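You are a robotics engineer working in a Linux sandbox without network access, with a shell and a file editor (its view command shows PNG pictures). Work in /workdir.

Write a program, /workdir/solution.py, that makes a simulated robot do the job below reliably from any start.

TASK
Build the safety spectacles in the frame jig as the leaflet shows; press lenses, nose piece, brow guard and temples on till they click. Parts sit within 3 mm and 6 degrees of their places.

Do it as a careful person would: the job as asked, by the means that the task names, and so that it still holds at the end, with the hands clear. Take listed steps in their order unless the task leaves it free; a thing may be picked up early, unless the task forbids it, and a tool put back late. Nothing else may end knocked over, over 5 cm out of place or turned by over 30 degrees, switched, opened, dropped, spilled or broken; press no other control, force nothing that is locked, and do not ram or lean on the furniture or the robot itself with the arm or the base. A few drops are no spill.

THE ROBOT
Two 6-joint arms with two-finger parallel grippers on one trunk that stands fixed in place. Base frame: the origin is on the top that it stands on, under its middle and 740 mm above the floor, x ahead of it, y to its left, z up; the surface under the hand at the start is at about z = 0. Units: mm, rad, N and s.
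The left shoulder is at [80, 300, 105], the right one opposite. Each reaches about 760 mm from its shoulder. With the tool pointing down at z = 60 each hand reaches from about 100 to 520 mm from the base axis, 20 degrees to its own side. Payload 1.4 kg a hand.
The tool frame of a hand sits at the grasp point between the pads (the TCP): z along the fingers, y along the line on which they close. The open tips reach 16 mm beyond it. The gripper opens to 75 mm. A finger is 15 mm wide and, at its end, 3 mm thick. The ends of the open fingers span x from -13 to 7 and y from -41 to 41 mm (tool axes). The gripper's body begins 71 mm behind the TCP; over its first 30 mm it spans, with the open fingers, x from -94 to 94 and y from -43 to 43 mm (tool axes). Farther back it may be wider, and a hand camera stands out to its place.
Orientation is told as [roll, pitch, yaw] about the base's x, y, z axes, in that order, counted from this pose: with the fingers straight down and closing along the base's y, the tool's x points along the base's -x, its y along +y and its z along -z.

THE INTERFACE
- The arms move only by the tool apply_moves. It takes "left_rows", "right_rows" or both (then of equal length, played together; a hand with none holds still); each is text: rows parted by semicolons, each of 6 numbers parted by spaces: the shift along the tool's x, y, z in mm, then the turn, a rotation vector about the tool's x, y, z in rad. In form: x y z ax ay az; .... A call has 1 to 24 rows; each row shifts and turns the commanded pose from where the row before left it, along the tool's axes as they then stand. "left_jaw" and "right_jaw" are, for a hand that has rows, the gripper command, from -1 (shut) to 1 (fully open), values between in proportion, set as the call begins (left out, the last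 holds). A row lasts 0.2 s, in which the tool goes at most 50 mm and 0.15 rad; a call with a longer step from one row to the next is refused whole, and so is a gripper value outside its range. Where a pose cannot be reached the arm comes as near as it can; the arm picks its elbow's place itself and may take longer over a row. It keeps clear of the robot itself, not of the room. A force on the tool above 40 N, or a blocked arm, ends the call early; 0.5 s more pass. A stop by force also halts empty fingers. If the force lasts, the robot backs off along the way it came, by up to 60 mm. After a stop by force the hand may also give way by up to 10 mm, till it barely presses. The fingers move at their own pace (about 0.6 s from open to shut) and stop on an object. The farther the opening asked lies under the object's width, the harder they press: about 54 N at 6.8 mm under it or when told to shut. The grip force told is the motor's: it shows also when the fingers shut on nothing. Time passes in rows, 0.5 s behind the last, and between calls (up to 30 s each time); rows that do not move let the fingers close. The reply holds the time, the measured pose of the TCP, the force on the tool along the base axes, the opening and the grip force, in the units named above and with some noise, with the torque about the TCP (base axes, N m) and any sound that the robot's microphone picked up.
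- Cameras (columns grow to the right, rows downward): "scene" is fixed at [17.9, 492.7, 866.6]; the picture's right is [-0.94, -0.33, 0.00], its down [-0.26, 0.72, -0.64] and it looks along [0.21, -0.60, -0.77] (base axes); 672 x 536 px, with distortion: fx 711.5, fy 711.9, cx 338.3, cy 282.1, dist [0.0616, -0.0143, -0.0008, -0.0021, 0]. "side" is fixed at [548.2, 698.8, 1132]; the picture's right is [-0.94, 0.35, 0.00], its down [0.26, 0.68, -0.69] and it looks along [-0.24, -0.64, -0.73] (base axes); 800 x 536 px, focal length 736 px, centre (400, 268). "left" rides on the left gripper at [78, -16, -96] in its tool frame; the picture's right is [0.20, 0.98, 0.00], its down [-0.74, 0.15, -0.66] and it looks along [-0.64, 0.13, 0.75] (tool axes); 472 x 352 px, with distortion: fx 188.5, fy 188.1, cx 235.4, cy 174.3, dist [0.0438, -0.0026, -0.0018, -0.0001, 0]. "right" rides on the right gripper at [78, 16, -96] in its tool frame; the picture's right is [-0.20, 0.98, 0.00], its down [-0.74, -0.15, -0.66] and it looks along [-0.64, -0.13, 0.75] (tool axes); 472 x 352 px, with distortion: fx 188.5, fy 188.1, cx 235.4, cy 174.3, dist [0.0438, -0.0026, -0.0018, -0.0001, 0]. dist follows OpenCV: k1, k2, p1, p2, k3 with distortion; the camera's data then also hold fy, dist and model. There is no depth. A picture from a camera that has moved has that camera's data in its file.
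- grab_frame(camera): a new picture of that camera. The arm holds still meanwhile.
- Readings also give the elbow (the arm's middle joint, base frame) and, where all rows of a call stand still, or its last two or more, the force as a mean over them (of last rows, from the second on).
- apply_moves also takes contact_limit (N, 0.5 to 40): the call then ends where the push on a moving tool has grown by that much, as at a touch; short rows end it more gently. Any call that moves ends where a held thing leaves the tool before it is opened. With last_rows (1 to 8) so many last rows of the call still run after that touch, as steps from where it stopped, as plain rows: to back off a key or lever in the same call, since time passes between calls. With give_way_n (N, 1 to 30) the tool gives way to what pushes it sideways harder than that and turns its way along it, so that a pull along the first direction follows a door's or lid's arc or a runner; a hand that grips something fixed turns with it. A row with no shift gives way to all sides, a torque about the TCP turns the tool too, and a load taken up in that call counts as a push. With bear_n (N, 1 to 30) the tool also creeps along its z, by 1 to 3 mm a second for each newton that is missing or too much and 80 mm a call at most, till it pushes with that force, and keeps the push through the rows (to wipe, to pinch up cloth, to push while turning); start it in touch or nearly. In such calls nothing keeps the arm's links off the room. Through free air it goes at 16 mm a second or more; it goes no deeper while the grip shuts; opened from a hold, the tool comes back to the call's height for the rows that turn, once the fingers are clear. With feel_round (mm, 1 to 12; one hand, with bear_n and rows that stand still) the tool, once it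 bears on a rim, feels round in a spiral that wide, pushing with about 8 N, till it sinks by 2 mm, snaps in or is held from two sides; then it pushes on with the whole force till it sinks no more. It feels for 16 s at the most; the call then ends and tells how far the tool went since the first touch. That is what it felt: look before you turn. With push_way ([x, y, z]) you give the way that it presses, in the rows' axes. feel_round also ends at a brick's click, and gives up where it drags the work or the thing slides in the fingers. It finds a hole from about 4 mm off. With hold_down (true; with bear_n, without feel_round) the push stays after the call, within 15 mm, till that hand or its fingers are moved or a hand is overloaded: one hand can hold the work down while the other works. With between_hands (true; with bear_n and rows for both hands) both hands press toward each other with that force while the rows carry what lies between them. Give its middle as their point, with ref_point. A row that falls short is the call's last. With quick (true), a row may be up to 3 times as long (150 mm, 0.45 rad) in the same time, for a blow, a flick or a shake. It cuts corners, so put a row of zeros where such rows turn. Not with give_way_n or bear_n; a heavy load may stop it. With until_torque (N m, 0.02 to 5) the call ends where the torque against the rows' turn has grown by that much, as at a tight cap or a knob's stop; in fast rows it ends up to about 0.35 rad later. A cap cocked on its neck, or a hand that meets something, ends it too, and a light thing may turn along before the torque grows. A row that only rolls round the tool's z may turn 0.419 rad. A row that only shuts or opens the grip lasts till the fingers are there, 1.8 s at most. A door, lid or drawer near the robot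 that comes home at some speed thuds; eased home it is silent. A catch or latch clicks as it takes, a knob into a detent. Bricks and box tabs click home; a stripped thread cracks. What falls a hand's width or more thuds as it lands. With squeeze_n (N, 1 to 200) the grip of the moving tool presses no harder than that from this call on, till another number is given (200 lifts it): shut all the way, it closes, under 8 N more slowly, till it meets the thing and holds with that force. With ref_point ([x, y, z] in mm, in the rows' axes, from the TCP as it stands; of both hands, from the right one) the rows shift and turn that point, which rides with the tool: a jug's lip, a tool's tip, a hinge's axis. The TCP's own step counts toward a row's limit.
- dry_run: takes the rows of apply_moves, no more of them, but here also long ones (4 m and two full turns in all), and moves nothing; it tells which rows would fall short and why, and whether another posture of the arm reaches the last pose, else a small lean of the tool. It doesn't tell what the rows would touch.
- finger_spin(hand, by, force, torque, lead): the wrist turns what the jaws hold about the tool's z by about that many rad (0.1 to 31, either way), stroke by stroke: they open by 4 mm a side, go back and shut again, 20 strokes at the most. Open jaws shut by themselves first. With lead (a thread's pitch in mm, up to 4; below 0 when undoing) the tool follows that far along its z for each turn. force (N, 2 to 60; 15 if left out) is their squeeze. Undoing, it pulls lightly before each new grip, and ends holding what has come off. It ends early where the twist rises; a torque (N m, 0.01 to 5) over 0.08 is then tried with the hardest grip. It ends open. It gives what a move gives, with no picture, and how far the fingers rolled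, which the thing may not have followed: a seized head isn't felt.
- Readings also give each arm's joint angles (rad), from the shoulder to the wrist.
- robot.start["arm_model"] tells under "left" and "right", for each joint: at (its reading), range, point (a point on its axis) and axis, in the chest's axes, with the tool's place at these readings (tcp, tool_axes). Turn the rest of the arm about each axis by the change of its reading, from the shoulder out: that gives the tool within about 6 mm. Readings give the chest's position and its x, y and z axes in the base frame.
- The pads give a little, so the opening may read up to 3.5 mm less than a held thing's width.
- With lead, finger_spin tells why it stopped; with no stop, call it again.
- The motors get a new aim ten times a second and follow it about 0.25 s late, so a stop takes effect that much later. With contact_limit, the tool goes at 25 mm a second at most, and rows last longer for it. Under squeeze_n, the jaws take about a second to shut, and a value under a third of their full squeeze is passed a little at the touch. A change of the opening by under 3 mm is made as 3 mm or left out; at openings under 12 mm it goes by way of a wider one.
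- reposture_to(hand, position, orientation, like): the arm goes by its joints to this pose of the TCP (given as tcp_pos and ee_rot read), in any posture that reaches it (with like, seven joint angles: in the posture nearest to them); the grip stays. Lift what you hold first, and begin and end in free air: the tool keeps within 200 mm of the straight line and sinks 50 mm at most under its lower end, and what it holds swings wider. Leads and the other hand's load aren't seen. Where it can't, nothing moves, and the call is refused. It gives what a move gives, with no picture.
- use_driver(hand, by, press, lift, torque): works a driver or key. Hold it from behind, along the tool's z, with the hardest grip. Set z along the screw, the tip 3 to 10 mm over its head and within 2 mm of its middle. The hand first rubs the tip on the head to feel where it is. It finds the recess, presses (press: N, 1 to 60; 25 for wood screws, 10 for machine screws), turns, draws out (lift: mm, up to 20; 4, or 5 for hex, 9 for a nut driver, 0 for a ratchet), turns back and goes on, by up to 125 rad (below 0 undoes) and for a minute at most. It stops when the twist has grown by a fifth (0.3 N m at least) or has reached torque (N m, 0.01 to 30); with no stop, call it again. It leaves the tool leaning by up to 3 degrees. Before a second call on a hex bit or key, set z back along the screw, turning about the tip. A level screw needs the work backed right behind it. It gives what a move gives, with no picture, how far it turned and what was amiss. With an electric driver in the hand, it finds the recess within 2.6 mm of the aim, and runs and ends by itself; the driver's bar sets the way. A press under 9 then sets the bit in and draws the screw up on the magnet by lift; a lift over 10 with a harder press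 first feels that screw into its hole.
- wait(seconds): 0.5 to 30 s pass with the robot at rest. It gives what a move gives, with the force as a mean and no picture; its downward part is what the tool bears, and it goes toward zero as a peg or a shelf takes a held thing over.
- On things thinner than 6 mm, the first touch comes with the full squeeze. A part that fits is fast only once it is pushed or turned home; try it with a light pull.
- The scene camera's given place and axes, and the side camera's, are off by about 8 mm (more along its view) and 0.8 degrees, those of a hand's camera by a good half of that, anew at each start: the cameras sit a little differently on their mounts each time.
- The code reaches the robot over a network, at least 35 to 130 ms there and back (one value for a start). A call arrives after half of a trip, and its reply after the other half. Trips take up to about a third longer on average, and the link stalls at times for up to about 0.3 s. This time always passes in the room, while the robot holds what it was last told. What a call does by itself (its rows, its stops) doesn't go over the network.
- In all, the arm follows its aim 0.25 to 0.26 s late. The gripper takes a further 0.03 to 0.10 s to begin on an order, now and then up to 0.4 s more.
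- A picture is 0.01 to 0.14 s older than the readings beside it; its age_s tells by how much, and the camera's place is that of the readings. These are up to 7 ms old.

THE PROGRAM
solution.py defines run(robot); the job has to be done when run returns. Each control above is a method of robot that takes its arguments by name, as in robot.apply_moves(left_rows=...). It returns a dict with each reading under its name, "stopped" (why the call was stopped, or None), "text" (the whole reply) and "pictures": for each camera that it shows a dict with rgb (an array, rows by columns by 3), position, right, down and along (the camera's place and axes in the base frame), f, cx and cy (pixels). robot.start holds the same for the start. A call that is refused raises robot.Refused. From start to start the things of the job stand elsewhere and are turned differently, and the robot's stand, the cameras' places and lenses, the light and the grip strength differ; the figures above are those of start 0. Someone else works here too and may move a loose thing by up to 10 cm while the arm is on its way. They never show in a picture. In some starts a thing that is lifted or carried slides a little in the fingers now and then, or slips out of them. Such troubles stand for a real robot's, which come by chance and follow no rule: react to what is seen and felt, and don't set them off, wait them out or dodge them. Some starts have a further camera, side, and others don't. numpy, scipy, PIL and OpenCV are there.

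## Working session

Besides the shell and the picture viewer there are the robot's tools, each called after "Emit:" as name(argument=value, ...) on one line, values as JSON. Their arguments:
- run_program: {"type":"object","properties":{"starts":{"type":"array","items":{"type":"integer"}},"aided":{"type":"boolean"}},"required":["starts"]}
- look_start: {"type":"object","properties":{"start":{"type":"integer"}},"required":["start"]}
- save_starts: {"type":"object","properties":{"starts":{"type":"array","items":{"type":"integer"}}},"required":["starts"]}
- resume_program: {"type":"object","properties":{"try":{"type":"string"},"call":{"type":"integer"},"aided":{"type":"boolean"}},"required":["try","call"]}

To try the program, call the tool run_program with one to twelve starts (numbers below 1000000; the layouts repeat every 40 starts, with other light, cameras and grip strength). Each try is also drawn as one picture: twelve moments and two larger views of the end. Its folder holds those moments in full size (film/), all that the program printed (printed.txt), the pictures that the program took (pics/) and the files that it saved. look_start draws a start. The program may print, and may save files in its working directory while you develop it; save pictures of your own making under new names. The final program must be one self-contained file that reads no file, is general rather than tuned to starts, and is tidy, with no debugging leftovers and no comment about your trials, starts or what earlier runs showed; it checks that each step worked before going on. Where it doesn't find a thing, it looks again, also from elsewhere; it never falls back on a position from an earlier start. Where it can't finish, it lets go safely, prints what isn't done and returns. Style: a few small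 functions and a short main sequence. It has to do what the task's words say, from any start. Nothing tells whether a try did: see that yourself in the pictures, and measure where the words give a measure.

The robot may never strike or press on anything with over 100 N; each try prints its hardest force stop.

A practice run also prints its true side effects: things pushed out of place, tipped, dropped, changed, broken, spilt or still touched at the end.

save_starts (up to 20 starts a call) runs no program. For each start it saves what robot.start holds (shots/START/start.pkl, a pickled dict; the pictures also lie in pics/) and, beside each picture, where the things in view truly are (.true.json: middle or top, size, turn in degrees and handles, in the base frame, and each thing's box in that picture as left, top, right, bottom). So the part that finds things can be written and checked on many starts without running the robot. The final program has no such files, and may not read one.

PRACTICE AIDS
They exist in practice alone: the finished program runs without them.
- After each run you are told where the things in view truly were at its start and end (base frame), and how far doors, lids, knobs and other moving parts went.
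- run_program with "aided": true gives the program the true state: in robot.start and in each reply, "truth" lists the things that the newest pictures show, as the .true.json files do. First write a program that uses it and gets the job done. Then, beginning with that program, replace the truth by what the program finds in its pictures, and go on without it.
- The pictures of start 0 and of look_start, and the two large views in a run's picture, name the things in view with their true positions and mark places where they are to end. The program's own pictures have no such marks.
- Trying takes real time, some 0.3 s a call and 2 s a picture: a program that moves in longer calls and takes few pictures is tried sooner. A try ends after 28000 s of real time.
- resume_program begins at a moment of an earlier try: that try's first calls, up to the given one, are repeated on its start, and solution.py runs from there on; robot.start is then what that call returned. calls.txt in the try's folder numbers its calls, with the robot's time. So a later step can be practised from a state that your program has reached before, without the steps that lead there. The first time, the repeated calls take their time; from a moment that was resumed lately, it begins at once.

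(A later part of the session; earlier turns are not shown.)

```bash
cd /workdir && cat src/e_bench.py
```

```text
# ---------------------------------------------------------------- parts

# The tool's pose in the part's frame, the part's width there, and by how much the fingers come at it askew.
Grip = namedtuple("Grip", "tool width cost skew", defaults=[np.eye(4)])
ACROSS_X, ACROSS_Y, ACROSS_Z = turn(z=90) @ DOWN, DOWN, turn(x=90) @ DOWN
UPRIGHT, UPSIDE_DOWN = [np.eye(4)], [turn(y=180)]
ROUGH, DIAGONAL = 20, 40  # the costs of a grip that only serves to move a part, and of one on its corners
ON_EDGE, ON_SIDE = [turn(x=90), turn(x=-90)], [turn(y=90), turn(y=-90)]


def block(*sides):
    return prism(oblong(*sides[:4]), *sides[4:])


def boxes(solids, place):
    """Each solid's bounding box, as the way into its frame and its half sizes."""
    corners = [np.vstack(solid[0]) for solid in solids]
    return [(inv(place @ shift(*(each.min(0) + each.max(0)) / 2)), np.ptp(each, axis=0) / 2) for each in corners]


def clearance(blocks, centres, radii=0):
    """How far each row of balls stays from the boxes."""
    room = np.full(centres.shape[:-2], np.inf)
    for inward, half in blocks:
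        outside = np.abs(carry(inward, centres)) - half
        distance = norm(np.maximum(outside, 0), axis=-1) + np.minimum(outside.max(-1), 0)
        room = np.minimum(room, (distance - radii).min(-1))
    return room


def on_table(shape, place):
    return shift(z=-carry(place, shape.points)[:, 2].min()) @ place


def pinches(shape, point, facing, width, cost, pitches=range(0, 360, 10)):
    """The grips with the fingertips at a point in which nothing wider comes between the fingers."""
    for pitch, roll in product(pitches, (0, 180)):
        tool = shift(*point) @ facing @ turn(y=pitch) @ turn(z=roll) @ inv(TIPS)
        x, y, z = carry(inv(tool), shape.points).T
        between = (z < 17) & (x < 8) & (x > 0.86 * (z - 16) - 5.5)
        if (np.abs(y[between]) < width / 2 + 0.8).all() and (z > -52).all():
            yield Grip(tool, width, cost)


class Part:
    """A part and its seat in the frame.

    Its feet meet the peg or rim at entry mm over the seat, and it is on once they have sunk from there by sink.
    A low part is then pressed on its crown. spots tell where it may be pinched, turns how it may lie, stages how it
    may be set down to be taken anew, and stand is the board that it waits on.
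    """

    def __init__(self, name, shape, seat, entry, sink, spots, turns, stages=(), feet=((0, 0, 0),), crown=None,
                 stand=(), squeeze=200, clicks=True):
        self.name, self.shape, self.seat, self.entry, self.sink = name, shape, shift(*seat), entry, sink
        self.feet, self.crown, self.stand, self.squeeze, self.clicks = feet, crown, stand, squeeze, clicks
        self.rests, self.stages = ([on_table(shape, each) for each in ways] for ways in (turns, stages))
        self.place = self.lost_at = None
        self.fitted = self.handled = self.jammed = False  # jammed: it was pressed where it lies and did not click
        self.misses = 0
        self.grips = [grip for spot in spots for grip in pinches(shape, *spot)]

    def middle(self):
        return carry(self.place, self.shape.middle)

    def stands(self):
        """Whether it is still on its board."""
        return bool(self.stand) and not self.handled

    def ways_to_lie(self):
        on_stand = [shift(z=-self.stand[0][0][0][0, 2])] if self.stand else []
        return on_stand if self.stands() else on_stand + self.rests

    def settled(self, place):
        """The nearest pose in which it lies in one of its ways, at its own level if that is plainly higher."""
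        rests = [flat(place @ inv(rest)) @ rest for rest in self.ways_to_lie()]
        rest = min(rests, key=lambda rest: sum(apart(rest, place)))
        off = carry(place, self.shape.middle) - carry(rest, self.shape.middle)
        return shift(*off * [1, 1, off[2] > 5 and not self.stands()]) @ rest


def lens(name, shape, side):
    spots = [((x * side, 0, z), ACROSS_Y, 35.8, x / 20 + z / 4) for x in (5, 8) for z in (2.3, 3)]
    spots += [((x * side, 0, 3), ACROSS_Y, 35.8, ROUGH) for x in (-6, 0, 13)]
    spots += [((x, 0, 3), ACROSS_Z, 6, ROUGH) for x in (-14, 14)]
    spots += [((0, 0, 3), turn(z=5 * side) @ ACROSS_X, 47, ROUGH + 3)]
    feet = [(x * side, -17.8, 0) for x in (-9, 14)]
    stand = [block(-46, 46, -42, 150, -20, -12), block(-11, 11, -11, 11, -12, -1)]
    return Part(name, shape, (35 * side, -2.85, 24.2), 2.4, 0, spots, UPRIGHT + UPSIDE_DOWN, UPRIGHT, feet, 5.6, stand)


def nose_piece():
    spots = [((0, y, z), ACROSS_X, 12, abs(z - 5) / 3 + y / 2) for y in (0, 2, 4) for z in (5, 7)]
    spots += [((x, y, 6), ACROSS_Z, 12, ROUGH + abs(x) / 2) for x, y in ((0, -2), (0, 2), (8, -15), (-8, -15))]
    spots += [((0, -14, z), ACROSS_X, 22.8, ROUGH + 1) for z in (4, 8)]
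    for yaw, y in product(range(15, 180, 15), (-6, -1, 4)):
        points = carry(turn(z=-yaw), NOSE.points)
        span = points[np.abs(points[:, 1] - y) < 6, 0]
        middle = carry(turn(z=yaw), ((span.min() + span.max()) / 2, y, 5))
        spots.append((middle, turn(z=yaw) @ ACROSS_X, np.ptp(span), DIAGONAL + np.ptp(span) / 10, (-30, -15, 0, 15, 30, 180)))
    turns = UPRIGHT + [turn(x=-90), turn(y=90) @ turn(z=-12), turn(y=-90) @ turn(z=12)]
    return Part("nose piece", NOSE, (0, 6.8, 26.85), 6.15, 2, spots, turns, turns + UPSIDE_DOWN, crown=12, squeeze=16)


def brow_guard():
    spots = [((x, 0, 6), ACROSS_Y, 8, abs(abs(x) - 22) / 10) for x in (-42, -27, -22, 22, 27, 42)]
    spots += [((x, y, 6.4), ACROSS_Z, 12.8, 1) for x in (-8, 0, 8) for y in (-1.5, 1.5)]
    turns = UPRIGHT + UPSIDE_DOWN + ON_EDGE
    return Part("brow guard", GUARD, (0, 21, 26.85), 5.15, 1.5, spots, turns, (), [(-30, 0, 0), (30, 0, 0)], 12.3)


PEG = [block(-46, 46, -40, 40, -8, 0), block(-1.3, 1.3, -3, 3, 0, 12)]


def shield(name, shape, side):
    spots = [((5 * side, y, z), ACROSS_X, 1.6, cost)
             for y, z, cost in ((-2, 26, 0), (-8, 18, 1), (-20, 10, 2), (-27, 7, ROUGH), (0, 36, ROUGH))]
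    spots += [((5 * side, -13.6, 5), ACROSS_Y, 41.1, ROUGH + 4), ((4.5 * side, 2, 21), ACROSS_Z, 42, ROUGH),
              ((side, 0, 2.8), ACROSS_Z, 5.6, ROUGH), ((side, 0, 2.8), ACROSS_Y, 11.7, ROUGH)]
    on_collar = turn(y=-90 * side) @ twist(np.eye(4), np.array([0, 0, 0, 0, -0.183, -0.204]) * side)
    return Part(name, shape, (69 * side, 15, 37.5), 20.5, 5, spots, UPRIGHT + [turn(y=90 * side), on_collar],
                UPRIGHT, stand=PEG, clicks=False)


def temple(name, side):
    spots = [((0, 0, z), ACROSS_X, 4.2, cost) for z, cost in ((45, 0), (60, 0.75), (22, ROUGH), (32, ROUGH), (70, ROUGH))]
    spots += [((0, 0, z), ACROSS_Y, 12.3 - z / 12.4, ROUGH) for z in (22, 32, 45, 60, 70)]
    spots += [((0, 0, z), ACROSS_Y, width, ROUGH + 4) for z, width in ((7, 11.4), (85, 7.2))]
    spots += [((0, 0, z), ACROSS_X, width, ROUGH + 4) for z, width in ((7, 6.2), (85, 5.6))]
    return Part(name, TEMPLE, (69 * side, 15, 44.5), 13.5, 5, spots, ON_SIDE + [turn(x=-91.5), turn(x=83)], stand=PEG)


def all_parts():
    """The parts in the leaflet's order."""
    return [lens("right lens", RIGHT_LENS, 1), lens("left lens", LEFT_LENS, -1), nose_piece(), brow_guard(),
            shield("right shield", RIGHT_SHIELD, 1), shield("left shield", LEFT_SHIELD, -1),
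            temple("right temple", 1), temple("left temple", -1)]


# ---------------------------------------------------------------- the bench

# Fixed things around the frame, in its axes.
HINGE = [block(64.5, 73.7, 6.2, 25, 26, 37.5), block(67.7, 70.3, 12.1, 17.9, 37, 58), block(28, 32, 19, 23, 26, 32)]
JIG = [block(-88, 88, -39, 39, 0, 8), block(-78, 78, -29, 29, 8, 26.8), block(-1.6, 1.6, 4, 9.6, 26, 33)]
JIG_STOPS = [block(31, 45, -34, -25.3, 8, 26.8), block(-45, -31, -34, -25.3, 8, 26.8)]
ROOM = [block(-2000, 2000, -2000, 2000, -100, 0), block(-2000, 2000, 390, 500, 0, 900),
        block(330, 500, -2000, 2000, 0, 900),
        block(-900, -330, -150, 400, 0, 45), block(-900, -330, 185, 400, 0, 280)]
LEAFLET = boxes([block(-260, 260, -2, 330, -200, 0)], shift(y=186) @ turn(x=54))
UNSEEN = [block(105, 600, -200, 200, 0, 135), block(-600, -105, -200, 200, 0, 135)]
UNKNOWN = [block(0, 900, -900, 900, -100, 135), block(520, 900, -900, 900, 0, 280), block(0, 900, -600, -415, 0, 900)]
BASES = [block(22, 98, 198, 402, 0, 12), block(22, 98, 262, 338, 0, 70)]
BASES += mirrored(BASES, 1)
MAST = [block(-30, 70, -50, 50, 0, 110), block(-10, 50, -30, 30, 0, 900)]


def between_bodies(body, other):
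    """How far each pose of one arm's balls stays from the other arm's."""
    (centres, radii), ((fixed,), sizes) = body, other
    big = sizes > 10
    balls = norm(centres[:, :, None] - fixed[big], axis=3) - sizes[big]
    points = cKDTree(fixed[~big]).query(centres, distance_upper_bound=120)[0] - 3
    return (np.minimum(balls.min(2), points) - radii).min(1)


class Bench:
    """The two arms and what is known of the things around them."""

    def __init__(self, robot):
        self.robot, self.right, self.left = robot, Arm(robot, "right"), Arm(robot, "left")
        self.right.other, self.left.other = self.left, self.right
        self.parts = all_parts()
        self.frame = None
        self.unseen = UNSEEN  # where tall things may stand that are not yet found
        self.stands = {}
        self.dice = np.random.default_rng(0)

    def twins(self, part):
        return [twin for twin in self.parts if twin is not part and twin.shape.paint is part.shape.paint]

    def note(self, part, place):
        part.place = place
        if part.stands() and place is not None:
            self.stands[part] = boxes(part.stand, place)

    def note_frame(self, place):
        self.frame = place
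        for part in self.parts:
            part.place = place @ part.seat if part.fitted else part.place

    def blocks(self, without=None):
        if self.frame is None:
            return boxes(MAST + UNKNOWN, np.eye(4))
        blocks = boxes(JIG + ROOM + HINGE + mirrored(HINGE) + self.unseen, self.frame) + boxes(MAST + BASES[::2], np.eye(4))
        blocks += [(inward @ inv(self.frame), half) for inward, half in LEAFLET] + sum(self.stands.values(), [])
        for part in self.parts:
            if part.place is not None and part is not without:
                blocks += boxes(part.shape.solids, part.place)
        return blocks

    def room(self, arm, angles, opening, without=None, other=None):
        """How far the arm stays from the things, from itself and from the other arm, for rows of joint angles."""
        centres, radii = arm.body(angles, opening, arm.load is not without)
        own = (norm(centres[:, 15:, None] - centres[:, None, :6], axis=3).min(2) - radii[15:]).min(1) - LINK_RADIUS
        other = other or arm.other.body(arm.other.angles(), arm.other.opening())
        return np.min([clearance(self.blocks(without), centres[:, 3:], radii[3:]), own - 6,
                       between_bodies((centres, radii), other)], 0)

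    def route(self, arm, goal, opening):
        """Joint angles at the corners of a clear way to the goal."""
        start, dice = arm.angles(), self.dice
        ends, tips = self.room(arm, [start, goal], opening) - 1, arm.chain([start, goal])[0][:, None, :3, 3]
        exits = [arm.ways_out(end) for end in (start, goal)]
        for trial in range(500):
            size = min(trial / 80, 1)
            first, last = (dice.choice(each) for each in exits)
            lift = dice.uniform([-0.2, -1, -0.7, -0.7, 0, 0], [0.2, 0, 0.7, 0.7, 0, 0]) * size
            lead = dice.uniform(0, 1, 6) ** 2 * size * (last - first)
            bends = np.clip([first + lift + lead * (trial % 2), last + lift - lead * (trial % 3 == 0)],
                            *(arm.limits.T + arm.bias + [[0.04], [-0.04]]))
            corners = [start, first, *bends[:2 * (trial > 8)], last, goal] if trial else [start, goal]
            way = np.vstack([arm.between(a, b, 12) for a, b in zip(corners, corners[1:])])
            need = np.minimum((ends[:, None] + 0.15 * norm(arm.chain(way)[0][:, :3, 3] - tips, axis=2)).min(0), 16)
            if all((self.room(arm, way[k::4], opening) >= need[k::4]).all() for k in (2, 0, 1, 3) if k < len(way)):
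                return corners
        raise NoWay(f"no clear way for the {arm.side} arm")

    def travel(self, arm, goal):
        corners, rows = self.route(arm, goal, arm.opening()), []
        for start, end in zip(corners, corners[1:]):
            past = end + arm.drag(end) * np.clip((end - start) / 0.02, -1, 1)
            rows += arm.between(start, past, 32) + [past] if (end != start).any() or not rows else []
        arm.play(rows)
        arm.synced = False

    def open(self, arm, opening):
        """Opens the empty fingers, higher up if they would meet something here."""
        for _ in range(3):
            if min(self.room(arm, [arm.angles()], each)[0] for each in np.linspace(arm.opening(), opening, 9)) > 6:
                break
            arm.rise(15)
        arm.jaws(opening)

    def parking(self, arm):
        """Joint angles at which an arm is out of the other's way and out of the cameras' view."""
        options = np.array([(swing, 0.1, 1.2, 0.8, np.pi / 2, 0) for swing in (-0.5, -0.25, 0, 0.1)])
        centres, radii = arm.body(options, 75, loaded=False)
        return options[np.argmax(np.minimum(clearance(self.blocks(), centres[:, 7:], radii[7:]), 30))]

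    def park(self, arm):
        if np.abs(self.parking(arm) - arm.angles()).max() > 0.1:
            self.travel(arm, self.parking(arm))
```

```bash
cd /workdir && cat src/f_look.py
```

```text
# ---------------------------------------------------------------- looking

def hidden(bench, view, *without):
    """What the robot and the fitted parts cover in a view, but for some parts or an arm's fingers."""
    things = [(part.shape.solids, part.place) for part in bench.parts if part.fitted and part not in without]
    things += [(BASES + MAST * int(view.camera[2, 3] > 600), np.eye(4))]
    balls = []
    for arm in (bench.right, bench.left):
        things.append((finger_solids(arm.opening()) * (arm not in without) + palm_solids(arm.opening()), arm.tool()))
        things += [(arm.load.shape.solids, arm.tool() @ arm.held)] if arm.load and arm.load not in without else []
        (centres,), radii = arm.body(arm.angles(), 0)
        balls += zip(carry(inv(view.camera), centres[:21]), radii)
    mask = view.mask(things)
    for centre, radius in balls:
        if centre[2] > 3 * radius:
            size = FINE * view.focal[0] * radius / centre[2]
            cv2.circle(mask, view.spots(centre[None])[0].astype(int), int(size), 1, -1)
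    return mask


def viewpoints(bench, arm, point, distance, toward=(0, 0, -1), spread=0.35):
    """Clear joint angles from which the hand's camera sees a point over the fingers, in about the direction toward."""
    ray = np.array([-0.3, -0.06 * np.sign(arm.eye[1, 3]), 0.95])
    back = inv(pose(Rotation.align_vectors([ray], [(0, 0, 1)])[0].as_matrix(), arm.eye[:3, 3] + distance * ray))
    along = pose(Rotation.align_vectors([toward], [(0, 0.01, 1)])[0].as_matrix(), point)
    leans = sorted(bench.dice.normal(0, spread, (300, 2)), key=norm)
    angles, room = arm.solve([along @ twist(turn(z=bench.dice.uniform(0, 360)), np.r_[0, 0, 0, lean, 0]) @ back
                              for lean in leans])
    angles = angles[room > 0.08][:80]
    return angles[bench.room(arm, angles, arm.opening()) > 15] if len(angles) else angles


def look_at(bench, arm, point, distance, toward=(0, 0, -1), spread=0.35, unlike=()):
    """A view of a point from about so far, if possible from elsewhere than the views in unlike."""
    for wider in (1, 1.15, 1.3, 1.6):
        options = viewpoints(bench, arm, point, distance * wider, toward, spread * wider ** 2)
        if len(options):
            costs = norm(options - arm.angles(), axis=1) + np.arange(len(options)) / 8
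            for view in unlike:
                costs -= np.minimum(norm((arm.chain(options)[0] @ arm.eye - view.camera)[:, :3, 3], axis=1), 100) / 6
            bench.travel(arm, options[np.argmin(costs)])
            return arm.look()
    raise NoWay("no clear place to look from")


def find_eye(arm):
    """Learns where the camera truly sits from its picture of the open fingers."""
    view, opening = arm.look(), arm.opening()
    view.camera = arm.eye
    palm = view.mask([(palm_solids(opening), np.eye(4))])
    fit = fit_near(Shape(finger_solids(opening), GREY), view, palm, np.eye(4), doubt(6, 0.3), 5)
    print("eye", arm.side, fmt(fit.place), round(fit.quality, 2), fit.values[-1])  #D
    arm.eye = inv(fit.place) @ arm.eye if fit.quality > 0.7 else arm.eye
    return fit.quality > 0.7


def anchored(bench, view, mm):
    """The view, with its camera, which may be so many mm off, set right by the frame if that shows well."""
    bench.note_frame(flat(bench.frame))
    fit = fit_near(FRAME, view, hidden(bench, view), bench.frame, doubt(mm, 0.8), mm)
    print("  anchor", bench.robot.n, fmt(fit.place, bench.frame), round(fit.quality, 2), fit.counts)  #D
    if fit.quality > 0.55 and fit.counts[0] > 120:
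        view.camera = bench.frame @ inv(fit.place) @ view.camera
    return view


def fixed_views(bench):
    for camera in sorted(set(bench.robot.start["pictures"]) - {"left", "right"}):
        picture = bench.robot.grab_frame(camera=camera)["pictures"][camera]
        view = View(picture, camera_pose(picture))
        yield view if bench.frame is None else anchored(bench, view, 15)


def overviews(bench, near=None):
    """Views of the bench: of a point from the right hand, from the fixed cameras, then of one place after another."""
    views = []
    for _ in range(0 if near is None else 3):
        with suppress(NoWay):
            views.append(look_at(bench, bench.right, near, 210, unlike=views))
            yield views[-1]
    if bench.frame is not None:
        bench.park(bench.right)
    yield from fixed_views(bench)
    for reach, bearing in product((260, 400, 170), (25, -15, 55, 5, -45, 40)):
        point = np.r_[bench.right.pivots[0, :2], 0] + carry(turn(z=bearing), (reach, 0, 0))
        with suppress(NoWay):
            yield look_at(bench, bench.right, point, 250)


def spot_frame(bench, view):
    fits = spot(view, hidden(bench, view), FRAME, UPRIGHT, lambda point: 100 < point[0] < 480 and abs(point[1]) < 500)
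    return fits[0].place if fits and fits[0].quality > 0.6 and fits[0].misfit < 0.12 else None


def find_frame(bench):
    for view in overviews(bench):
        place = spot_frame(bench, view)
        if place is not None:
            bench.frame = flat(place)
            return
    raise Trouble("the frame is not to be seen")


def calibrate(bench, arm, count, distance):
    """Learns the errors of an arm's joint readings from views of the frame; the right arm also fixes its place."""
    seen, used, first = arm.seen, [arm.angles()] + [readings for readings, _ in arm.seen], flat(bench.frame)
    scales = np.r_[[0.04] * 6, 2, 2, 2, [20, 20, 0.05] if arm is bench.right else [0.1, 0.1, 0.001]]

    def adopt(values):
        arm.bias, bench.frame = values[:6], twist(first, np.r_[values[9:11], 0, 0, 0, values[11]])
        arm.move_base(shift(*(arm.home - arm.tool(arm.zero + arm.bias) - arm.base)[:3, 3] + values[6:9]))

    def misses(shares):
        adopt(shares * scales)
        cameras = arm.chain([readings + arm.bias for readings, _ in seen])[0] @ arm.eye
        steps = gap(cameras @ np.array([local for _, local in seen]) @ shift(z=25), bench.frame @ shift(z=25))
        return np.r_[(steps * [1, 1, 1, 150, 100, 150]).ravel(), shares]

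    for attempt in range(count + 8):
        options = viewpoints(bench, arm, carry(bench.frame, (0, 0, 25)), distance + 10 * attempt % 70, spread=0.45)
        if len(options):
            novelty = norm((options[:, None] - used) * [3, 2, 2, 2, 2, 1], axis=2).min(1)
            used.append(options[np.argmax(novelty) if seen else 0])
            bench.travel(arm, used[-1])
            view = arm.look()
            guess = bench.frame if len(seen) > 1 else spot_frame(bench, view)
            fit = fit_near(FRAME, view, hidden(bench, view), bench.frame if guess is None else guess, doubt(15, 5), 6)
            print("cal", fmt(fit.place, bench.frame), round(fit.quality, 2), fit.counts, fit.values[-1].round(2))  #D
            if fit.quality > 0.7 and fit.counts[0] > 150:
                seen.append((arm.angles() - arm.bias, inv(view.camera) @ fit.place))
                result = least_squares(misses, np.zeros(12), loss="soft_l1").x
                adopt(result * scales)
        if len(seen) >= count:
            print("bias", arm.side, arm.bias * 1e3, arm.base[:3, 3], fmt(bench.frame), np.std(misses(result)[:-12].reshape(-1, 6), 0))  #D
            return
    raise Trouble("the frame is not to be seen from the hand")


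def known_things(bench, part, view):
    """What in a view is known not to be a part that is looked for."""
    things = [(other.shape.solids, shift(*step) @ other.place) for other in bench.parts
              if other.place is not None and other is not part for step in around(4)[:7 if other.shape is TEMPLE else 1]]
    alike = part.shape is TEMPLE or part.shape.paint is BLACK and not part.handled
    return hidden(bench, view, part) | view.mask(things + [(FRAME.solids, bench.frame)] * alike)


def on_bench(bench, part, point):
    """Whether a point is where a part may be. One that was dropped may have gone farther."""
    x, y, _ = carry(inv(bench.frame), point)
    on_jig = abs(x) < 95 and abs(y) < 45
    return -340 - 100 * part.handled < x < 335 and -290 - 40 * part.handled < y < 210 and not (on_jig and part.stands())


def spot_part(bench, part, view, kind):
    """Fits of a kind of part to what in a view may be the part."""
    return spot(view, known_things(bench, part, view), kind.shape, kind.ways_to_lie(), partial(on_bench, bench, part))


def sighting(bench, part, view, shunned):
    """Roughly where a view shows a part, away from shunned points, or None. Where it fell, a poor likeness will do."""
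    for fit in spot_part(bench, part, view, part):
        middle = carry(fit.place, part.shape.middle)
        fallen = part.lost_at is not None and norm(middle - part.lost_at) < 120
        if ((fit.quality > 0.45 and fit.misfit < 0.13 or fallen and fit.quality > 0.3)
                and all(norm((middle - point)[:2]) > 25 for point in shunned)):
            print("found", bench.robot.n, part.name, middle, round(fit.quality, 2), round(fit.misfit, 3))  #D
            return fit.place
    return None


def search(bench, parts, shunned=()):
    """Finds roughly where parts are."""
    for view in overviews(bench, parts[0].lost_at):
        for part in parts:
            taken = [twin.middle() for twin in bench.twins(part) if twin.place is not None and twin.stands()]
            if part.place is None:
                bench.note(part, sighting(bench, part, view, [*shunned, *taken]))
        if all(part.place is not None for part in parts):
            return
    raise Trouble("not to be seen: " + ", ".join(part.name for part in parts if part.place is None))


def refit(bench, view, part, place, doubts):
    fit = fit_near(part.shape, view, hidden(bench, view, part), place, doubts, 2.5)
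    print("  refit", bench.robot.n, part.name, fit.values[:6] * DEG, round(fit.quality, 2), fit.counts, fit.values[-1].round(2))  #D
    snap(bench, [view], part, fit.place)  #D
    return fit


def same_patch(patch, view, cover, shape):
    """The patch in another view that shows the same thing, in a list that is empty if there is none."""
    eye = patch.view.camera[:3, 3]
    line = eye + np.outer(np.linspace(0, 70, 30) - eye[2], patch.ray / patch.ray[2]) - view.camera[:3, 3]
    options = [(norm(np.cross(line, other.ray), axis=1).min() / shape.size + abs(np.log(other.span / patch.span)) / 10, other)
               for other in patches(view, cover, shape, lambda point: True)]
    return [other for miss, other in sorted(options, key=lambda option: option[0])[:1] if miss < 0.3]


def look_over(bench, part, place, spread=0.35, unlike=()):
    """A close view of a part at a place, from above. A thin part is seen from its side too, a long one across."""
    middle = carry(place, part.shape.middle)
    side = place[:3, 0] * np.sign(place[1, 0] + place[0, 0] / 3) * (not part.crown and abs(place[2, 0]) < 0.5)
    if part.shape is TEMPLE and unlike and not part.stands():
        side = np.cross(place[:3, 2], UP)
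        side *= np.sign(side @ (middle - unlike[-1].camera[:3, 3]))
    view = look_at(bench, bench.right, middle, max(150, 1.45 * part.shape.size), -UP - 0.7 * side, spread, unlike)
    return anchored(bench, view, 4) if part.handled and norm(middle - bench.frame[:3, 3]) < 140 else view


def fit_loose(bench, part, fits):
    """The fit of a part to the patch of the first of some fits and to a view from elsewhere. It may lean on things."""
    shape, first = part.shape, fits[0].patch
    view = look_over(bench, part, fits[0].place, 0.45, [first.view])
    cover = known_things(bench, part, view)

    def fitted(guess, doubts):
        middle, back = shift(*carry(guess, shape.middle)), shift(*-carry(guess, shape.middle)) @ guess
        sights = sights_of(shape, first.view, first.hidden, lambda values: twist(middle, values) @ back)
        sights += sights_of(shape, view, cover, lambda values: twist(twist(middle, values), values[6:]) @ back)
        return Fit(sights, np.r_[doubts, doubt(1, 0.5)], (6, 4, 3, 2, 2))

    pair = [first] + same_patch(first, view, cover, shape)
    guesses = [lay(shape, rest, pair, bench.dice)[0][1] for rest in part.ways_to_lie()]
    leaning = [fitted(guess, doubt(8, 20)) for guess in guesses + [fit.place for fit in fits[:2]]]
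    leaning = sorted(leaning, key=lambda fit: -fit.score * (carry(fit.place, shape.points)[:, 2].min() > -4))
    lying = [fitted(part.settled(fit.place), doubt([8, 8, 2], [1, 1, 15])) for fit in leaning[:2] + fits[:1]]
    fit = max(lying + leaning[:1], key=lambda fit: fit.score * (1.15 if fit in lying else 1))
    print("  loose", bench.robot.n, part.name, len(pair), carry(fit.place, part.shape.middle), fit.place[2, :3], fit.qualities, [round(f.score) for f in lying], [round(f.score) for f in leaning])  #D
    snap(bench, [first.view, view], part, fit.place)  #D
    return fit


def close_look(bench, part, kind, view):
    """The fit of a kind of part to a view of where the part should be, or None."""
    def way(fit):
        return norm(carry(fit.place, kind.shape.middle) - part.middle())

    reach = 130 if not part.stands() else 90 if part.shape is TEMPLE else 35
    fits = [fit for fit in spot_part(bench, part, view, kind) if way(fit) < reach]
    print("locate", bench.robot.n, kind.name, " ".join(f"{f.quality:.2f}/{f.misfit:.3f}/{f.counts[0]}" for f in fits))  #D
    if part.stands():
        fit = max((refit(bench, view, kind, kind.settled(guess), doubt([5, 5, 1.5], [1, 1, 5]))
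                   for guess in [fit.place for fit in fits[:1]] + [part.place]), key=lambda fit: fit.score)
    elif fits:
        fit = fit_loose(bench, kind, fits)
    else:
        return None
    return fit if fit.share > 0.55 else None


def socket_down(bench, part):
    """The nose piece's pose with its two like faces told apart: the lower one has the dark socket."""
    normal = part.place[:3, 2] * np.sign(part.place[:3, 2] @ (bench.right.pivots[0] + 900 * UP - part.middle()))
    views = []
    for _ in range(4):
        views.append(look_at(bench, bench.right, part.middle(), 140, -UP - normal, 0.25, views))
        place = refit(bench, views[-1], part, part.place, doubt(2, 2)).place
        camera = carry(inv(place), views[-1].camera[:3, 3]) - 6 * UP
        if abs(camera[2]) > 0.4 * norm(camera):
            face = carry(place, list(product((-4.2, 0, 4.2), (-1.5, 0, 1.5), [12 * (camera[2] > 0)])))
            rim, middle, other_rim = views[-1].colours(views[-1].project(face).reshape(3, 3, 2))[..., 1].mean(1)
            print("  socket", bench.robot.n, camera / norm(camera), rim, middle, other_rim)  #D
            flipped = (middle < 0.75 * min(rim, other_rim)) == (camera[2] > 0)
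            return part.place @ shift(z=12) @ turn(y=180) if flipped else part.place
    return part.place


def locate(bench, part):
    """Finds from close by just how a part lies; where it is not, searches again."""
    shunned, views = [], []
    for _ in range(12):
        if part.place is None:
            search(bench, [part], shunned)
        try:
            views.append(look_over(bench, part, part.place, unlike=views))
        except NoWay:
            shunned, views, part.place = shunned + [part.middle()], [], None
            continue
        kinds = [part] + [twin for twin in bench.twins(part)
                          if twin.shape is not part.shape and not (twin.handled or part.handled)]
        fits = {kind: close_look(bench, part, kind, views[-1]) for kind in kinds}
        kind = max(kinds, key=lambda kind: fits[kind].score if fits[kind] else 0)
        if kind is not part:
            part.place, views = kind.place, []
        if fits[kind]:
            bench.note(kind, fits[kind].place)
            if kind is part:
                return
        elif len(views) > 2 and part.stands():
            part.handled, views = True, []
        elif len(views) > 1 and not part.stands():
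            shunned, views, part.place = shunned + [part.middle()], [], None
    raise Trouble(f"the {part.name} is not to be seen from close by")


FIRM, IN_HAND, SLID = doubt(0.6, 0.5), doubt([2, 0.7, 2], [0.7, 2, 0.7]), doubt([6, 0.7, 6], [0.7, 15, 0.7])


def slid(held, step):
    """The pose in the tool of a part that has slid about the fingertips."""
    return twist(TIPS, step) @ inv(TIPS) @ held


def sight_frame(bench, view):
    """Notes how the frame, with the parts that are fast on it, lies as the right hand has it before it."""
    guess, fast = flat(bench.frame), [part for part in bench.parts if part.fitted and part.crown]
    sights = [Sight(FRAME, view, hidden(bench, view) | view.mask([(JIG_STOPS, guess)]), partial(twist, guess))]

    def where(k, values):
        return twist(guess, values) @ shift(*values[6 + 2 * k:8 + 2 * k]) @ fast[k].seat

    for k, part in enumerate(fast):
        cover = hidden(bench, view, *bench.parts[:max(bench.parts.index(part) + 1, 2)])
        sights.append(Sight(part.shape.faces[0][-1], view, cover, partial(where, k)))
    doubts = np.r_[doubt([3, 3, 1.5], [0.5, 0.5, 1]), [0.5] * 2 * len(fast)]
    fit = Fit(sights, doubts, (7, 5, 3, 2, 2))
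    fit = fit if fit.share > 0.75 else max(fit, best_fit(sights, doubts, around(3)[1:]), key=lambda fit: fit.score)
    print("  frame", bench.robot.n, fmt(fit.place), round(fit.share, 2), fit.qualities, fit.counts, fit.values[6:6 + 2 * len(fast)])  #D
    if max(fit.share, fit.quality - 0.2) < 0.45:
        snap(bench, [view], None, bench.frame, "lost")  #D
        raise Trouble("the frame is not in its place")
    bench.note_frame(fit.place)


def seen_home(bench, part):
    """Whether a look from one place or another, over the frame's middle, shows a part in its seat."""
    views, outward = [], bench.frame[:3, 0] * np.sign(part.seat[0, 3])
    for _ in range(4):
        views.append(look_at(bench, bench.right, part.middle(), 160, 0.8 * outward - UP, unlike=views))
        sight_frame(bench, views[-1])
        fit = refit(bench, views[-1], part, part.place, doubt([1, 1, 2], 1.5))
        if (fit.qualities > (0.5, 0.6)).any() and fit.counts.sum() > 40 and apart(fit.place, part.place)[0] < 4:
            return True
    return False


def sight_load(bench, view, touching=False):
    """Notes how the part sits in the right hand. Its touch on the peg or rim tells the depth that a picture doesn't."""
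    part, held, tool = bench.right.load, bench.right.held, bench.right.tool()
    sights = sights_of(part.shape, view, hidden(bench, view, part), lambda values: tool @ slid(held, values))

    def felt(values):
        feet = carry(inv(bench.frame @ part.seat) @ sights[0].where(values), part.feet)
        return (feet[:, 2].min() - part.entry) / 0.3 * touching

    fit = Fit(sights, FIRM * ([4, 1, 4, 1, 1, 1] if touching else 1), (2, 2, 2), felt=felt)
    for doubts, tilts, gain in ((IN_HAND, [0], 1.2), (SLID, (-0.25, 0, 0.25), 1.8)):
        if fit.qualities[0 if part.shape is TEMPLE else -1] < 0.7:
            starts = [(x, 0, z, 0, tilt, 0) for x, z, tilt in product((-4, 0, 4), (-2, 2), tilts)]
            moved = best_fit(sights, doubts, starts, felt=felt)
            print("   moved?", moved.values[:6] * DEG, moved.qualities, moved.counts, round(moved.score / (fit.score + 1), 2))  #D
            fit = moved if moved.score > gain * fit.score and moved.share > 0.55 else fit
    bench.right.held = slid(held, fit.values)
    print("  load", bench.robot.n, "touch" * bool(touching), fit.values[:6] * DEG, fit.qualities, fit.counts, fit.values[6:], "off", fmt(fit.place, bench.frame @ part.seat))  #D
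    snap(bench, [view], part, fit.place, "touch" * bool(touching))  #D


def feel_eye(bench):
    """Learns how far the right fingertips are from their camera by touching the frame's brow with them."""
    arm, brow = bench.right, shift(47, 20, FRAME_TOP) @ turn(z=90) @ DOWN
    arm.jaws(0)
    bench.travel(arm, arm.hover(bench.frame @ brow @ inv(TIPS), TIPS, 20))
    arm.nudge(arm.hover(bench.frame @ brow @ inv(TIPS), TIPS, 12))
    sight_frame(bench, arm.look())
    arm.line_up(TIPS, bench.frame @ brow, 1)
    found = arm.feel(TIPS, FRAME_TOP + 3, FRAME_TOP - 9)
    sight_frame(bench, arm.look())
    local = inv(bench.frame) @ arm.tool()
    arm.rise(40)
    bench.open(arm, 75)
    if not found:
        raise Trouble("the frame is not to be felt")
    ray = (TIPS - arm.eye)[:3, 3]
    arm.eye = shift(*ray * ((local @ lowest_tip(local))[2, 3] - FRAME_TOP) / (local[2, :3] @ ray)) @ arm.eye
    print("felt eye", fmt(local @ TIPS)[:3], local[2, :3])  #D


def sight_hands(bench, part, giver, mm, degrees):
    """Learns from both hands' cameras how a part sits in the giver's hand and how the hands stand to each other."""
    right, left, held = bench.right, bench.left, giver.held
    views, tools = {arm: arm.look() for arm in (right, left)}, {arm: arm.tool() for arm in (right, left)}
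    tips = tools[left] @ TIPS

    def error(values):
        return twist(tips, values[6:]) @ inv(tips)

    def seen(owner, looker, local):
        """Where the camera of one hand, taken to be where it is read, sees what rides with either hand."""
        def where(values):
            moves = {right: np.eye(4), left: error(values)}
            return inv(moves[looker]) @ moves[owner] @ tools[owner] @ local(values)
        return where

    sights = [sight for arm, view in views.items() for sight in
              sights_of(part.shape, view, hidden(bench, view, part), seen(giver, arm, partial(slid, held)))]
    sights += [Sight(Shape(finger_solids(arm.opening()), GREY, 2.5), views[other], hidden(bench, views[other], arm),
                     seen(arm, other, lambda values: np.eye(4))) for arm, other in ((right, left), (left, right))]
    fit = best_fit(sights, np.r_[IN_HAND, doubt(mm, degrees)], [np.r_[0, 0, 0, 0, 0, 0, step] for step in around(mm)])
    print("  hands", bench.robot.n, "slid", fit.values[:6] * DEG, "left", fit.values[6:12] * DEG, fit.qualities, fit.counts)  #D
    if fit.qualities[:-2].max() < 0.5 or mm > 3 and fit.qualities[-2:].max() < 0.5:
        raise Trouble(f"the {part.name} is not as expected in the hand")
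    giver.held = slid(held, fit.values)
    left.move_base(error(fit.values))
    views[left].camera = error(fit.values) @ views[left].camera  #D
    snap(bench, views.values(), part, giver.tool() @ giver.held, "hands")  #D
```

```bash
cd /workdir && sed -n 1,300p src/g_job.py
```

```text
# ---------------------------------------------------------------- taking parts

def usable(bench, arm, part, place, grips, lift, slack):
    """The cost of each grip in which the arm can hold the part at a place and lift it; inf where it can't."""
    costs, widths = np.full(len(grips), np.inf), np.array([grip.width for grip in grips])
    tools = place @ np.array([grip.tool @ grip.skew for grip in grips]).reshape(-1, 4, 4)
    steep = np.flatnonzero(tools[:, 2, 2] < -0.3)
    if len(steep):
        (low, spare), (high, high_spare) = arm.solve(tools[steep]), arm.solve(shift(z=lift) @ tools[steep])
        spare = np.minimum(spare, high_spare)
        for width in set(widths[steep][spare > 0.05]):
            alike = (widths[steep] == width) & (spare > 0.05)
            way = np.linspace(low[alike], high[alike], 3).reshape(-1, 6)
            clear = bench.room(arm, way, width + slack, part).reshape(3, -1).min(0)
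            costs[steep[alike]] = np.where(clear > 0.5, 0.1 / spare[alike] + 5 / clear, np.inf)
    return costs + [grip.cost for grip in grips] + 5 * np.arccos(np.clip(-tools[:, 2, 2], -1, 1))


def seat_costs(bench, part, grips):
    place = bench.frame @ part.seat @ shift(z=min(part.entry, 2))
    costs, fine = np.full(len(grips), np.inf), [k for k, grip in enumerate(grips) if grip.cost < ROUGH]
    costs[fine] = usable(bench, bench.right, part, place, [grips[k]._replace(skew=np.eye(4)) for k in fine], part.entry + 14, 4)
    return costs


def table_costs(bench, part, place, grips):
    return usable(bench, bench.right, part, place, grips, 25, 10)


def widest(bench, arm, tool, width, part, need, stray=0):
    """The widest opening about a part that leaves the room needed, also if the hand strays by a share of the slack."""
    for slack in (40, 28, 18, 12):
        angles = arm.solve([shift(*step * [1, 1, 0]) @ tool for step in around(stray * slack)])[0]
        if bench.room(arm, angles, width + slack, part).min() > need:
            return width + slack
    return width + 8


def close_on(arm, part, place, grip):
    held = inv(arm.tool()) @ place
    arm.jaws(0, part.squeeze)
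    print("  closed", arm.robot.n, arm.side, arm.opening(), "miss", fmt(inv(held), grip.tool))  #D
    if not 0.4 * grip.width < arm.opening() < grip.width + 3:
        arm.jaws(grip.width + 14)
        arm.glide(arm.tool() @ shift(z=-25))
        raise Trouble(f"the fingers missed the {part.name}")
    squared = slid(held, -gap(held @ grip.tool @ TIPS, TIPS) * [0, 1, 0, 1, 0, 1])
    arm.load, arm.grip, arm.held = part, Grip(grip.tool, arm.opening(), grip.cost), squared


def look_again(bench, part, depth):
    """Corrects a part's place from where the right hand is; its height is known within depth."""
    fit = refit(bench, bench.right.look(), part, part.place, doubt([3, 3, depth], [0.7, 0.7, 2]))
    if fit.quality < 0.3 or apart(fit.place, part.place)[0] > 10:
        raise Trouble(f"the {part.name} is not where it was")
    part.place = fit.place


def feel_top(arm, part, tool):
    """Corrects the height of a flat part by touching its top with the shut fingertips."""
    top, tip, opening = carry(part.place, UP * part.crown / 2) + UP * part.crown / 2, lowest_tip(tool), arm.opening()
    arm.jaws(0)
    arm.glide(arm.tool(arm.hover(shift(*top - (tool @ tip)[:3, 3]) @ tool, tip, 8)))
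    found = arm.feel(tip, top[2] + 1, top[2] - 8)
    rise = arm.level(tip) + FLEX - top[2]
    print("  top", arm.robot.n, found, round(rise, 2))  #D
    arm.land(tip, top[2] + rise + 10)
    arm.jaws(opening)
    if not found:
        raise Trouble(f"the {part.name} is not to be felt")
    part.place = shift(z=rise) @ part.place


def pick(bench, part, grip):
    """Takes a part up from where it lies. At one that has fallen, the fingertips feel their way down."""
    arm, tool, part.misses = bench.right, grip.tool @ grip.skew, part.misses + 1
    flat_top = part.crown and part.shape is not GUARD and abs(part.place[2, 2]) > 0.98
    print("  pick", part.name, (tool @ TIPS)[:3, 3], "z", (part.place @ tool)[:3, 2], "y", (part.place @ tool)[:3, 1], round(grip.width, 1))  #D
    bench.open(arm, widest(bench, arm, part.place @ tool, grip.width, part, 0.3, 0.25))
    bench.travel(arm, arm.hover(part.place @ tool, TIPS, 25))
    look_again(bench, part, 1)
    if flat_top:
        feel_top(arm, part, part.place @ tool)
    arm.nudge(arm.hover(part.place @ tool, TIPS, 11))
    look_again(bench, part, 0.1 if flat_top else 1)
    tips = part.place @ tool @ TIPS
    arm.line_up(TIPS, tips, 0.7)
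    if part.handled and part.shape not in (NOSE, GUARD) and not flat_top:
        arm.feel(TIPS, tips[2, 3], tips[2, 3] - 2)
    else:
        arm.settle(TIPS, (part.place @ grip.tool @ TIPS)[2, 3])
    if arm.level(TIPS) > tips[2, 3] + 3.5:
        raise Trouble(f"the hand is held up over the {part.name}")
    place, part.handled = part.place, True
    close_on(arm, part, place, grip)
    part.place, part.misses = None, 0
    if snapped_in(bench, part, place):
        return withdraw(bench, part)
    arm.rise(25)


def let_go(bench, arm):
    part, arm.load = arm.load, None
    arm.jaws(widest(bench, arm, arm.tool(), arm.opening(), part, 3))


def put_down(bench, arm, place):
    part = arm.load
    bench.travel(arm, arm.reach(shift(z=25) @ place @ inv(arm.held)))
    arm.glide(arm.tool(arm.hover(place @ inv(arm.held), arm.held, 8)))
    arm.feel(arm.held, place[2, 3], place[2, 3] - 10)
    part.place = part.settled(arm.tool() @ arm.held)
    let_go(bench, arm)
    arm.rise(25)


def free_places(bench, arm, part, rest):
    """Poses of a part, in a rest, on free table before an arm."""
    base, dice = np.r_[arm.pivots[0, :2], 0], bench.dice
    blocks = [box for box in bench.blocks(part) if box[1][:2].min() < 1000]
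    for _ in range(300):
        point = base + carry(turn(z=dice.uniform(-50, 75) * -np.sign(base[1])), (dice.uniform(200, 400), 0, 0))
        place = shift(*point) @ turn(z=dice.uniform(0, 360)) @ rest
        if clearance(blocks, carry(place, part.shape.points[::10])) > 30:
            yield place


def set_aside(bench, arm):
    """Sets a hand's load down on free table, with the fingers over it; if possible before the right arm."""
    part, grip = arm.load, arm.grip._replace(tool=inv(arm.held))
    rest = DOWN @ arm.held
    rest = shift(z=-min(carry(rest, part.shape.points)[:, 2].min(), -18)) @ rest
    for before in (bench.right, arm):
        for place in free_places(bench, before, part, rest):
            if usable(bench, arm, part, place, [grip], 25, 10)[0] < np.inf:
                return put_down(bench, arm, place)
    raise Trouble(f"no room to set the {part.name} down")


def leaning(grip, rest):
    """A rest, leaning a little if the fingers then come more from above, so that a part drops into it; or None."""
    tool = rest @ grip.tool
    pitch = np.degrees(np.arctan2(tool[2, 0], -tool[2, 2]))
    lean = np.sign(pitch) * np.clip(abs(pitch) - 25, 0, 30 if rest[2, 2] > 0.9 else 16)
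    if abs(pitch - lean) < (36 if rest[2, 2] > 0.9 else 46) and abs(tool[2, 1]) < 0.3:
        return twist(rest, np.r_[0, 0, 0, -np.radians(lean) * tool[:3, 1]])
    return None


def stages(part, wanted):
    """The rests in which a part may be set down, each with the grips that lead on from there to a wanted one."""
    for rest in part.stages:
        yield rest, wanted
        wanted = wanted + [grip for grip in part.grips if leaning(grip, rest) is not None]


def spare_place(bench, part, grip, rest, wanted):
    """A pose on free table where the right hand can let the part drop into a rest for a wanted grip, or None."""
    options, lean = [], leaning(grip, rest)
    for place in free_places(bench, bench.right, part, rest) if lean is not None else ():
        release = on_table(part.shape, place @ inv(rest) @ lean)
        cost = table_costs(bench, part, shift(z=1) @ release, [grip])[0]
        cost += 2 * table_costs(bench, part, place, wanted).min() if cost < np.inf else 0
        options += [(cost, release)] if cost < np.inf else []
        if len(options) > 4:
            break
    return min(options, key=lambda option: option[0])[1] if options else None


MEETING = np.array([270, -60, 150])


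def passing_costs(given, grips, need):
    """The cost of passing a part from a grip to each of some others; inf unless the hands stay so many mm apart."""
    points, radii = hand_balls(given.width + 12)
    giving, rooms = (points[None], radii), np.zeros(len(grips))
    tools = inv(given.tool) @ np.array([grip.tool for grip in grips]).reshape(-1, 4, 4)
    for width in {grip.width for grip in grips}:
        alike, (points, radii) = np.array([grip.width == width for grip in grips]), hand_balls(width + 24)
        rooms[alike] = np.min([between_bodies((carry(tools[alike] @ shift(z=-back), points), radii), giving)
                               for back in (0, 20)], 0)
    head_on = np.clip(-tools[:, 2, 2], 0, 1)
    return np.where(rooms > need, 40 / np.maximum(rooms, need) + 3 * head_on ** 2, np.inf)


def meeting(bench, part, giver, held, width, grip):
    """The giver's joint angles at which the other hand can best take the part in a grip, or None."""
    taker, dice = giver.other, bench.dice
    places = np.array([pose(axes, MEETING + dice.uniform([-30, -20, -20], [50, 80, 40]))
                       for axes in Rotation.random(4000, random_state=dice).as_matrix()])
    for arm, tool in ((giver, inv(held)), (taker, grip.tool)):
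        places = places[(places @ tool)[:, :3, 2] @ np.r_[(MEETING - arm.pivots[0])[:2] / 500, -0.7] > 0.3]
    if len(places):
        (giving, a), (taking, b) = giver.solve(places @ inv(held)), taker.solve(places @ grip.tool)
        waiting, c = taker.solve(places @ grip.tool @ shift(z=-35))
        spare = np.min([a, b, c, giver.solve(places @ inv(held) @ shift(z=-35))[1]], 0)
        for k in [k for k in np.argsort(-spare) if spare[k] > 0.15][:30]:
            bare = giver.body(giving[k], width + 12, loaded=False)
            if (bench.room(taker, [taking[k], waiting[k]], grip.width + 24, part, bare).min() > 3
                    and bench.room(giver, [giving[k]], width, part, taker.body(bench.parking(taker), 0, False))[0] > 10):
                return giving[k]
    return None


def relays(part, wanted):
    """The grips of the left hand from which the right one can take over in a wanted grip, with the cost of that."""
    grips = [grip._replace(tool=grip.tool @ shift(z=3 * (part.shape is TEMPLE))) for grip in part.grips]
    costs = np.min([passing_costs(grip, grips, 8) for grip in wanted[::len(wanted) // 6 + 1]], 0)
    return [grip._replace(cost=grip.cost - ROUGH * (grip.cost >= ROUGH) + cost)
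            for grip, cost in zip(grips, costs) if cost < np.inf]


def next_grip(bench, part, giver, given, chain, need):
    """The other hand's grip, so many mm clear of the given one, if the part can be passed on through a chain.

    The chain holds the grips to choose from, for each hand in its turn.
    """
    grips, *onward = chain
    costs = passing_costs(given, grips, need) + [grip.cost + bench.dice.uniform(0, 1) for grip in grips]
    for grip in [grips[k] for k in np.argsort(costs) if costs[k] < np.inf][:4 if need > 3 and not onward else 25]:
        if (meeting(bench, part, giver, inv(given.tool), given.width, grip) is not None
                and (not onward or next_grip(bench, part, giver.other, grip, onward, 8))):
            return grip
    return None


def passing_grip(bench, part, grips, wanted):
    """The one of some ranked grips from which the part is best passed to the left hand and back, or None."""
    onward = relays(part, wanted) if grips else []
    costs = [(passing_costs(grip, onward, 8) + [each.cost for each in onward]).min(initial=np.inf) + rank / 10
             for rank, grip in enumerate(grips[:24])]
    options = [grips[k] for k in np.argsort(costs) if costs[k] < np.inf][:8]
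    return next((grip for grip in options if next_grip(bench, part, bench.right, grip, [onward, wanted], 8)), None)


def hand_over(bench, part, giver, wanted):
    taker, chain = giver.other, [wanted] if giver is bench.left else [relays(part, wanted), wanted]
    grip = next_grip(bench, part, giver, giver.grip._replace(tool=inv(giver.held)), chain, 3)
    angles = meeting(bench, part, giver, giver.held, giver.opening(), grip) if grip else None
    if angles is None:
        raise Trouble(f"no way to pass the {part.name} from hand to hand")
    print("  pass", taker.side, (grip.tool @ TIPS)[:3, 3], "z", grip.tool[:3, 2], "x", grip.tool[:3, 0], passing_costs(giver.grip._replace(tool=inv(giver.held)), [grip], 0.1))  #D
    bench.travel(giver, angles)
    bench.open(taker, grip.width + 24)
    bench.travel(taker, taker.reach(giver.tool() @ giver.held @ grip.tool @ shift(z=-35)))
    for back, mm in ((14, 6), (0, 2), (0, 1.5)):
        sight_hands(bench, part, giver, mm, mm / 4)
        taker.glide(giver.tool() @ giver.held @ grip.tool @ shift(z=-back), 5)
    close_on(taker, part, giver.tool() @ giver.held, grip)
    let_go(bench, giver)
    giver.glide(giver.tool() @ shift(z=-35))
    bench.park(giver)


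def table_turn(bench, part, grip, wanted):
    """Where the part could be set down from a grip to be taken anew, or None."""
    places = (spare_place(bench, part, grip, rest, onward) for rest, onward in stages(part, wanted))
    return next((place for place in places if place is not None), None)


def askew(grips, place):
    """The steeper of some grips, held off a little and turned one way or another: the fingers square the part."""
    skews = [TIPS @ turn(x=lean, z=spin) @ shift(z=-1.5) @ inv(TIPS) for lean, spin in product((-14, 0, 14), (-16, 0, 16))]
    return [grip._replace(skew=skew, cost=grip.cost + apart(skew, np.eye(4))[1] / 10)
            for grip in grips if (place @ grip.tool)[2, 2] < -0.8 for skew in skews]


def ranked(bench, part, grips, costs):
    """The usable grips, best first. After picks that failed, chance has a say."""
    costs = costs + bench.dice.uniform(0, 3 * part.misses, len(costs))
    return [grips[k] for k in np.argsort(costs) if costs[k] < np.inf]


def first_grip(bench, part, wanted):
    """The best grip on the part as it lies: one that suits its seat, else one that leads on to a wanted grip."""
    square = [grip for grip in part.grips if grip.cost < DIAGONAL]
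    for grips in (square, askew(square, part.place), part.grips, askew(part.grips, part.place)):
        costs = table_costs(bench, part, part.place, grips)
        later = seat_costs(bench, part, grips)
        print(part.name, "grips", len(grips), np.isfinite(later).sum(), np.isfinite(costs).sum(), "best", (costs / 2 + later).min(initial=99))  #D
        for grip in ranked(bench, part, grips, costs / 2 + later):
            return grip
        grips = ranked(bench, part, grips, costs)
        for rest, onward in stages(part, wanted):
            able = [grip for grip in grips if leaning(grip, rest) is not None]
            for grip in sorted(able, key=lambda grip: (leaning(grip, rest) @ grip.tool)[2, 2] > -0.8)[:8]:
                if spare_place(bench, part, grip, rest, onward) is not None:
                    return grip
        if grip := passing_grip(bench, part, grips, wanted):
            return grip
    raise Trouble(f"no way to grip the {part.name}")


def snapped_in(bench, part, place):
    return bench.right.clicks > 0 and apart(place, bench.frame @ part.seat)[0] < 8


def lies_on_seat(bench, part):
```

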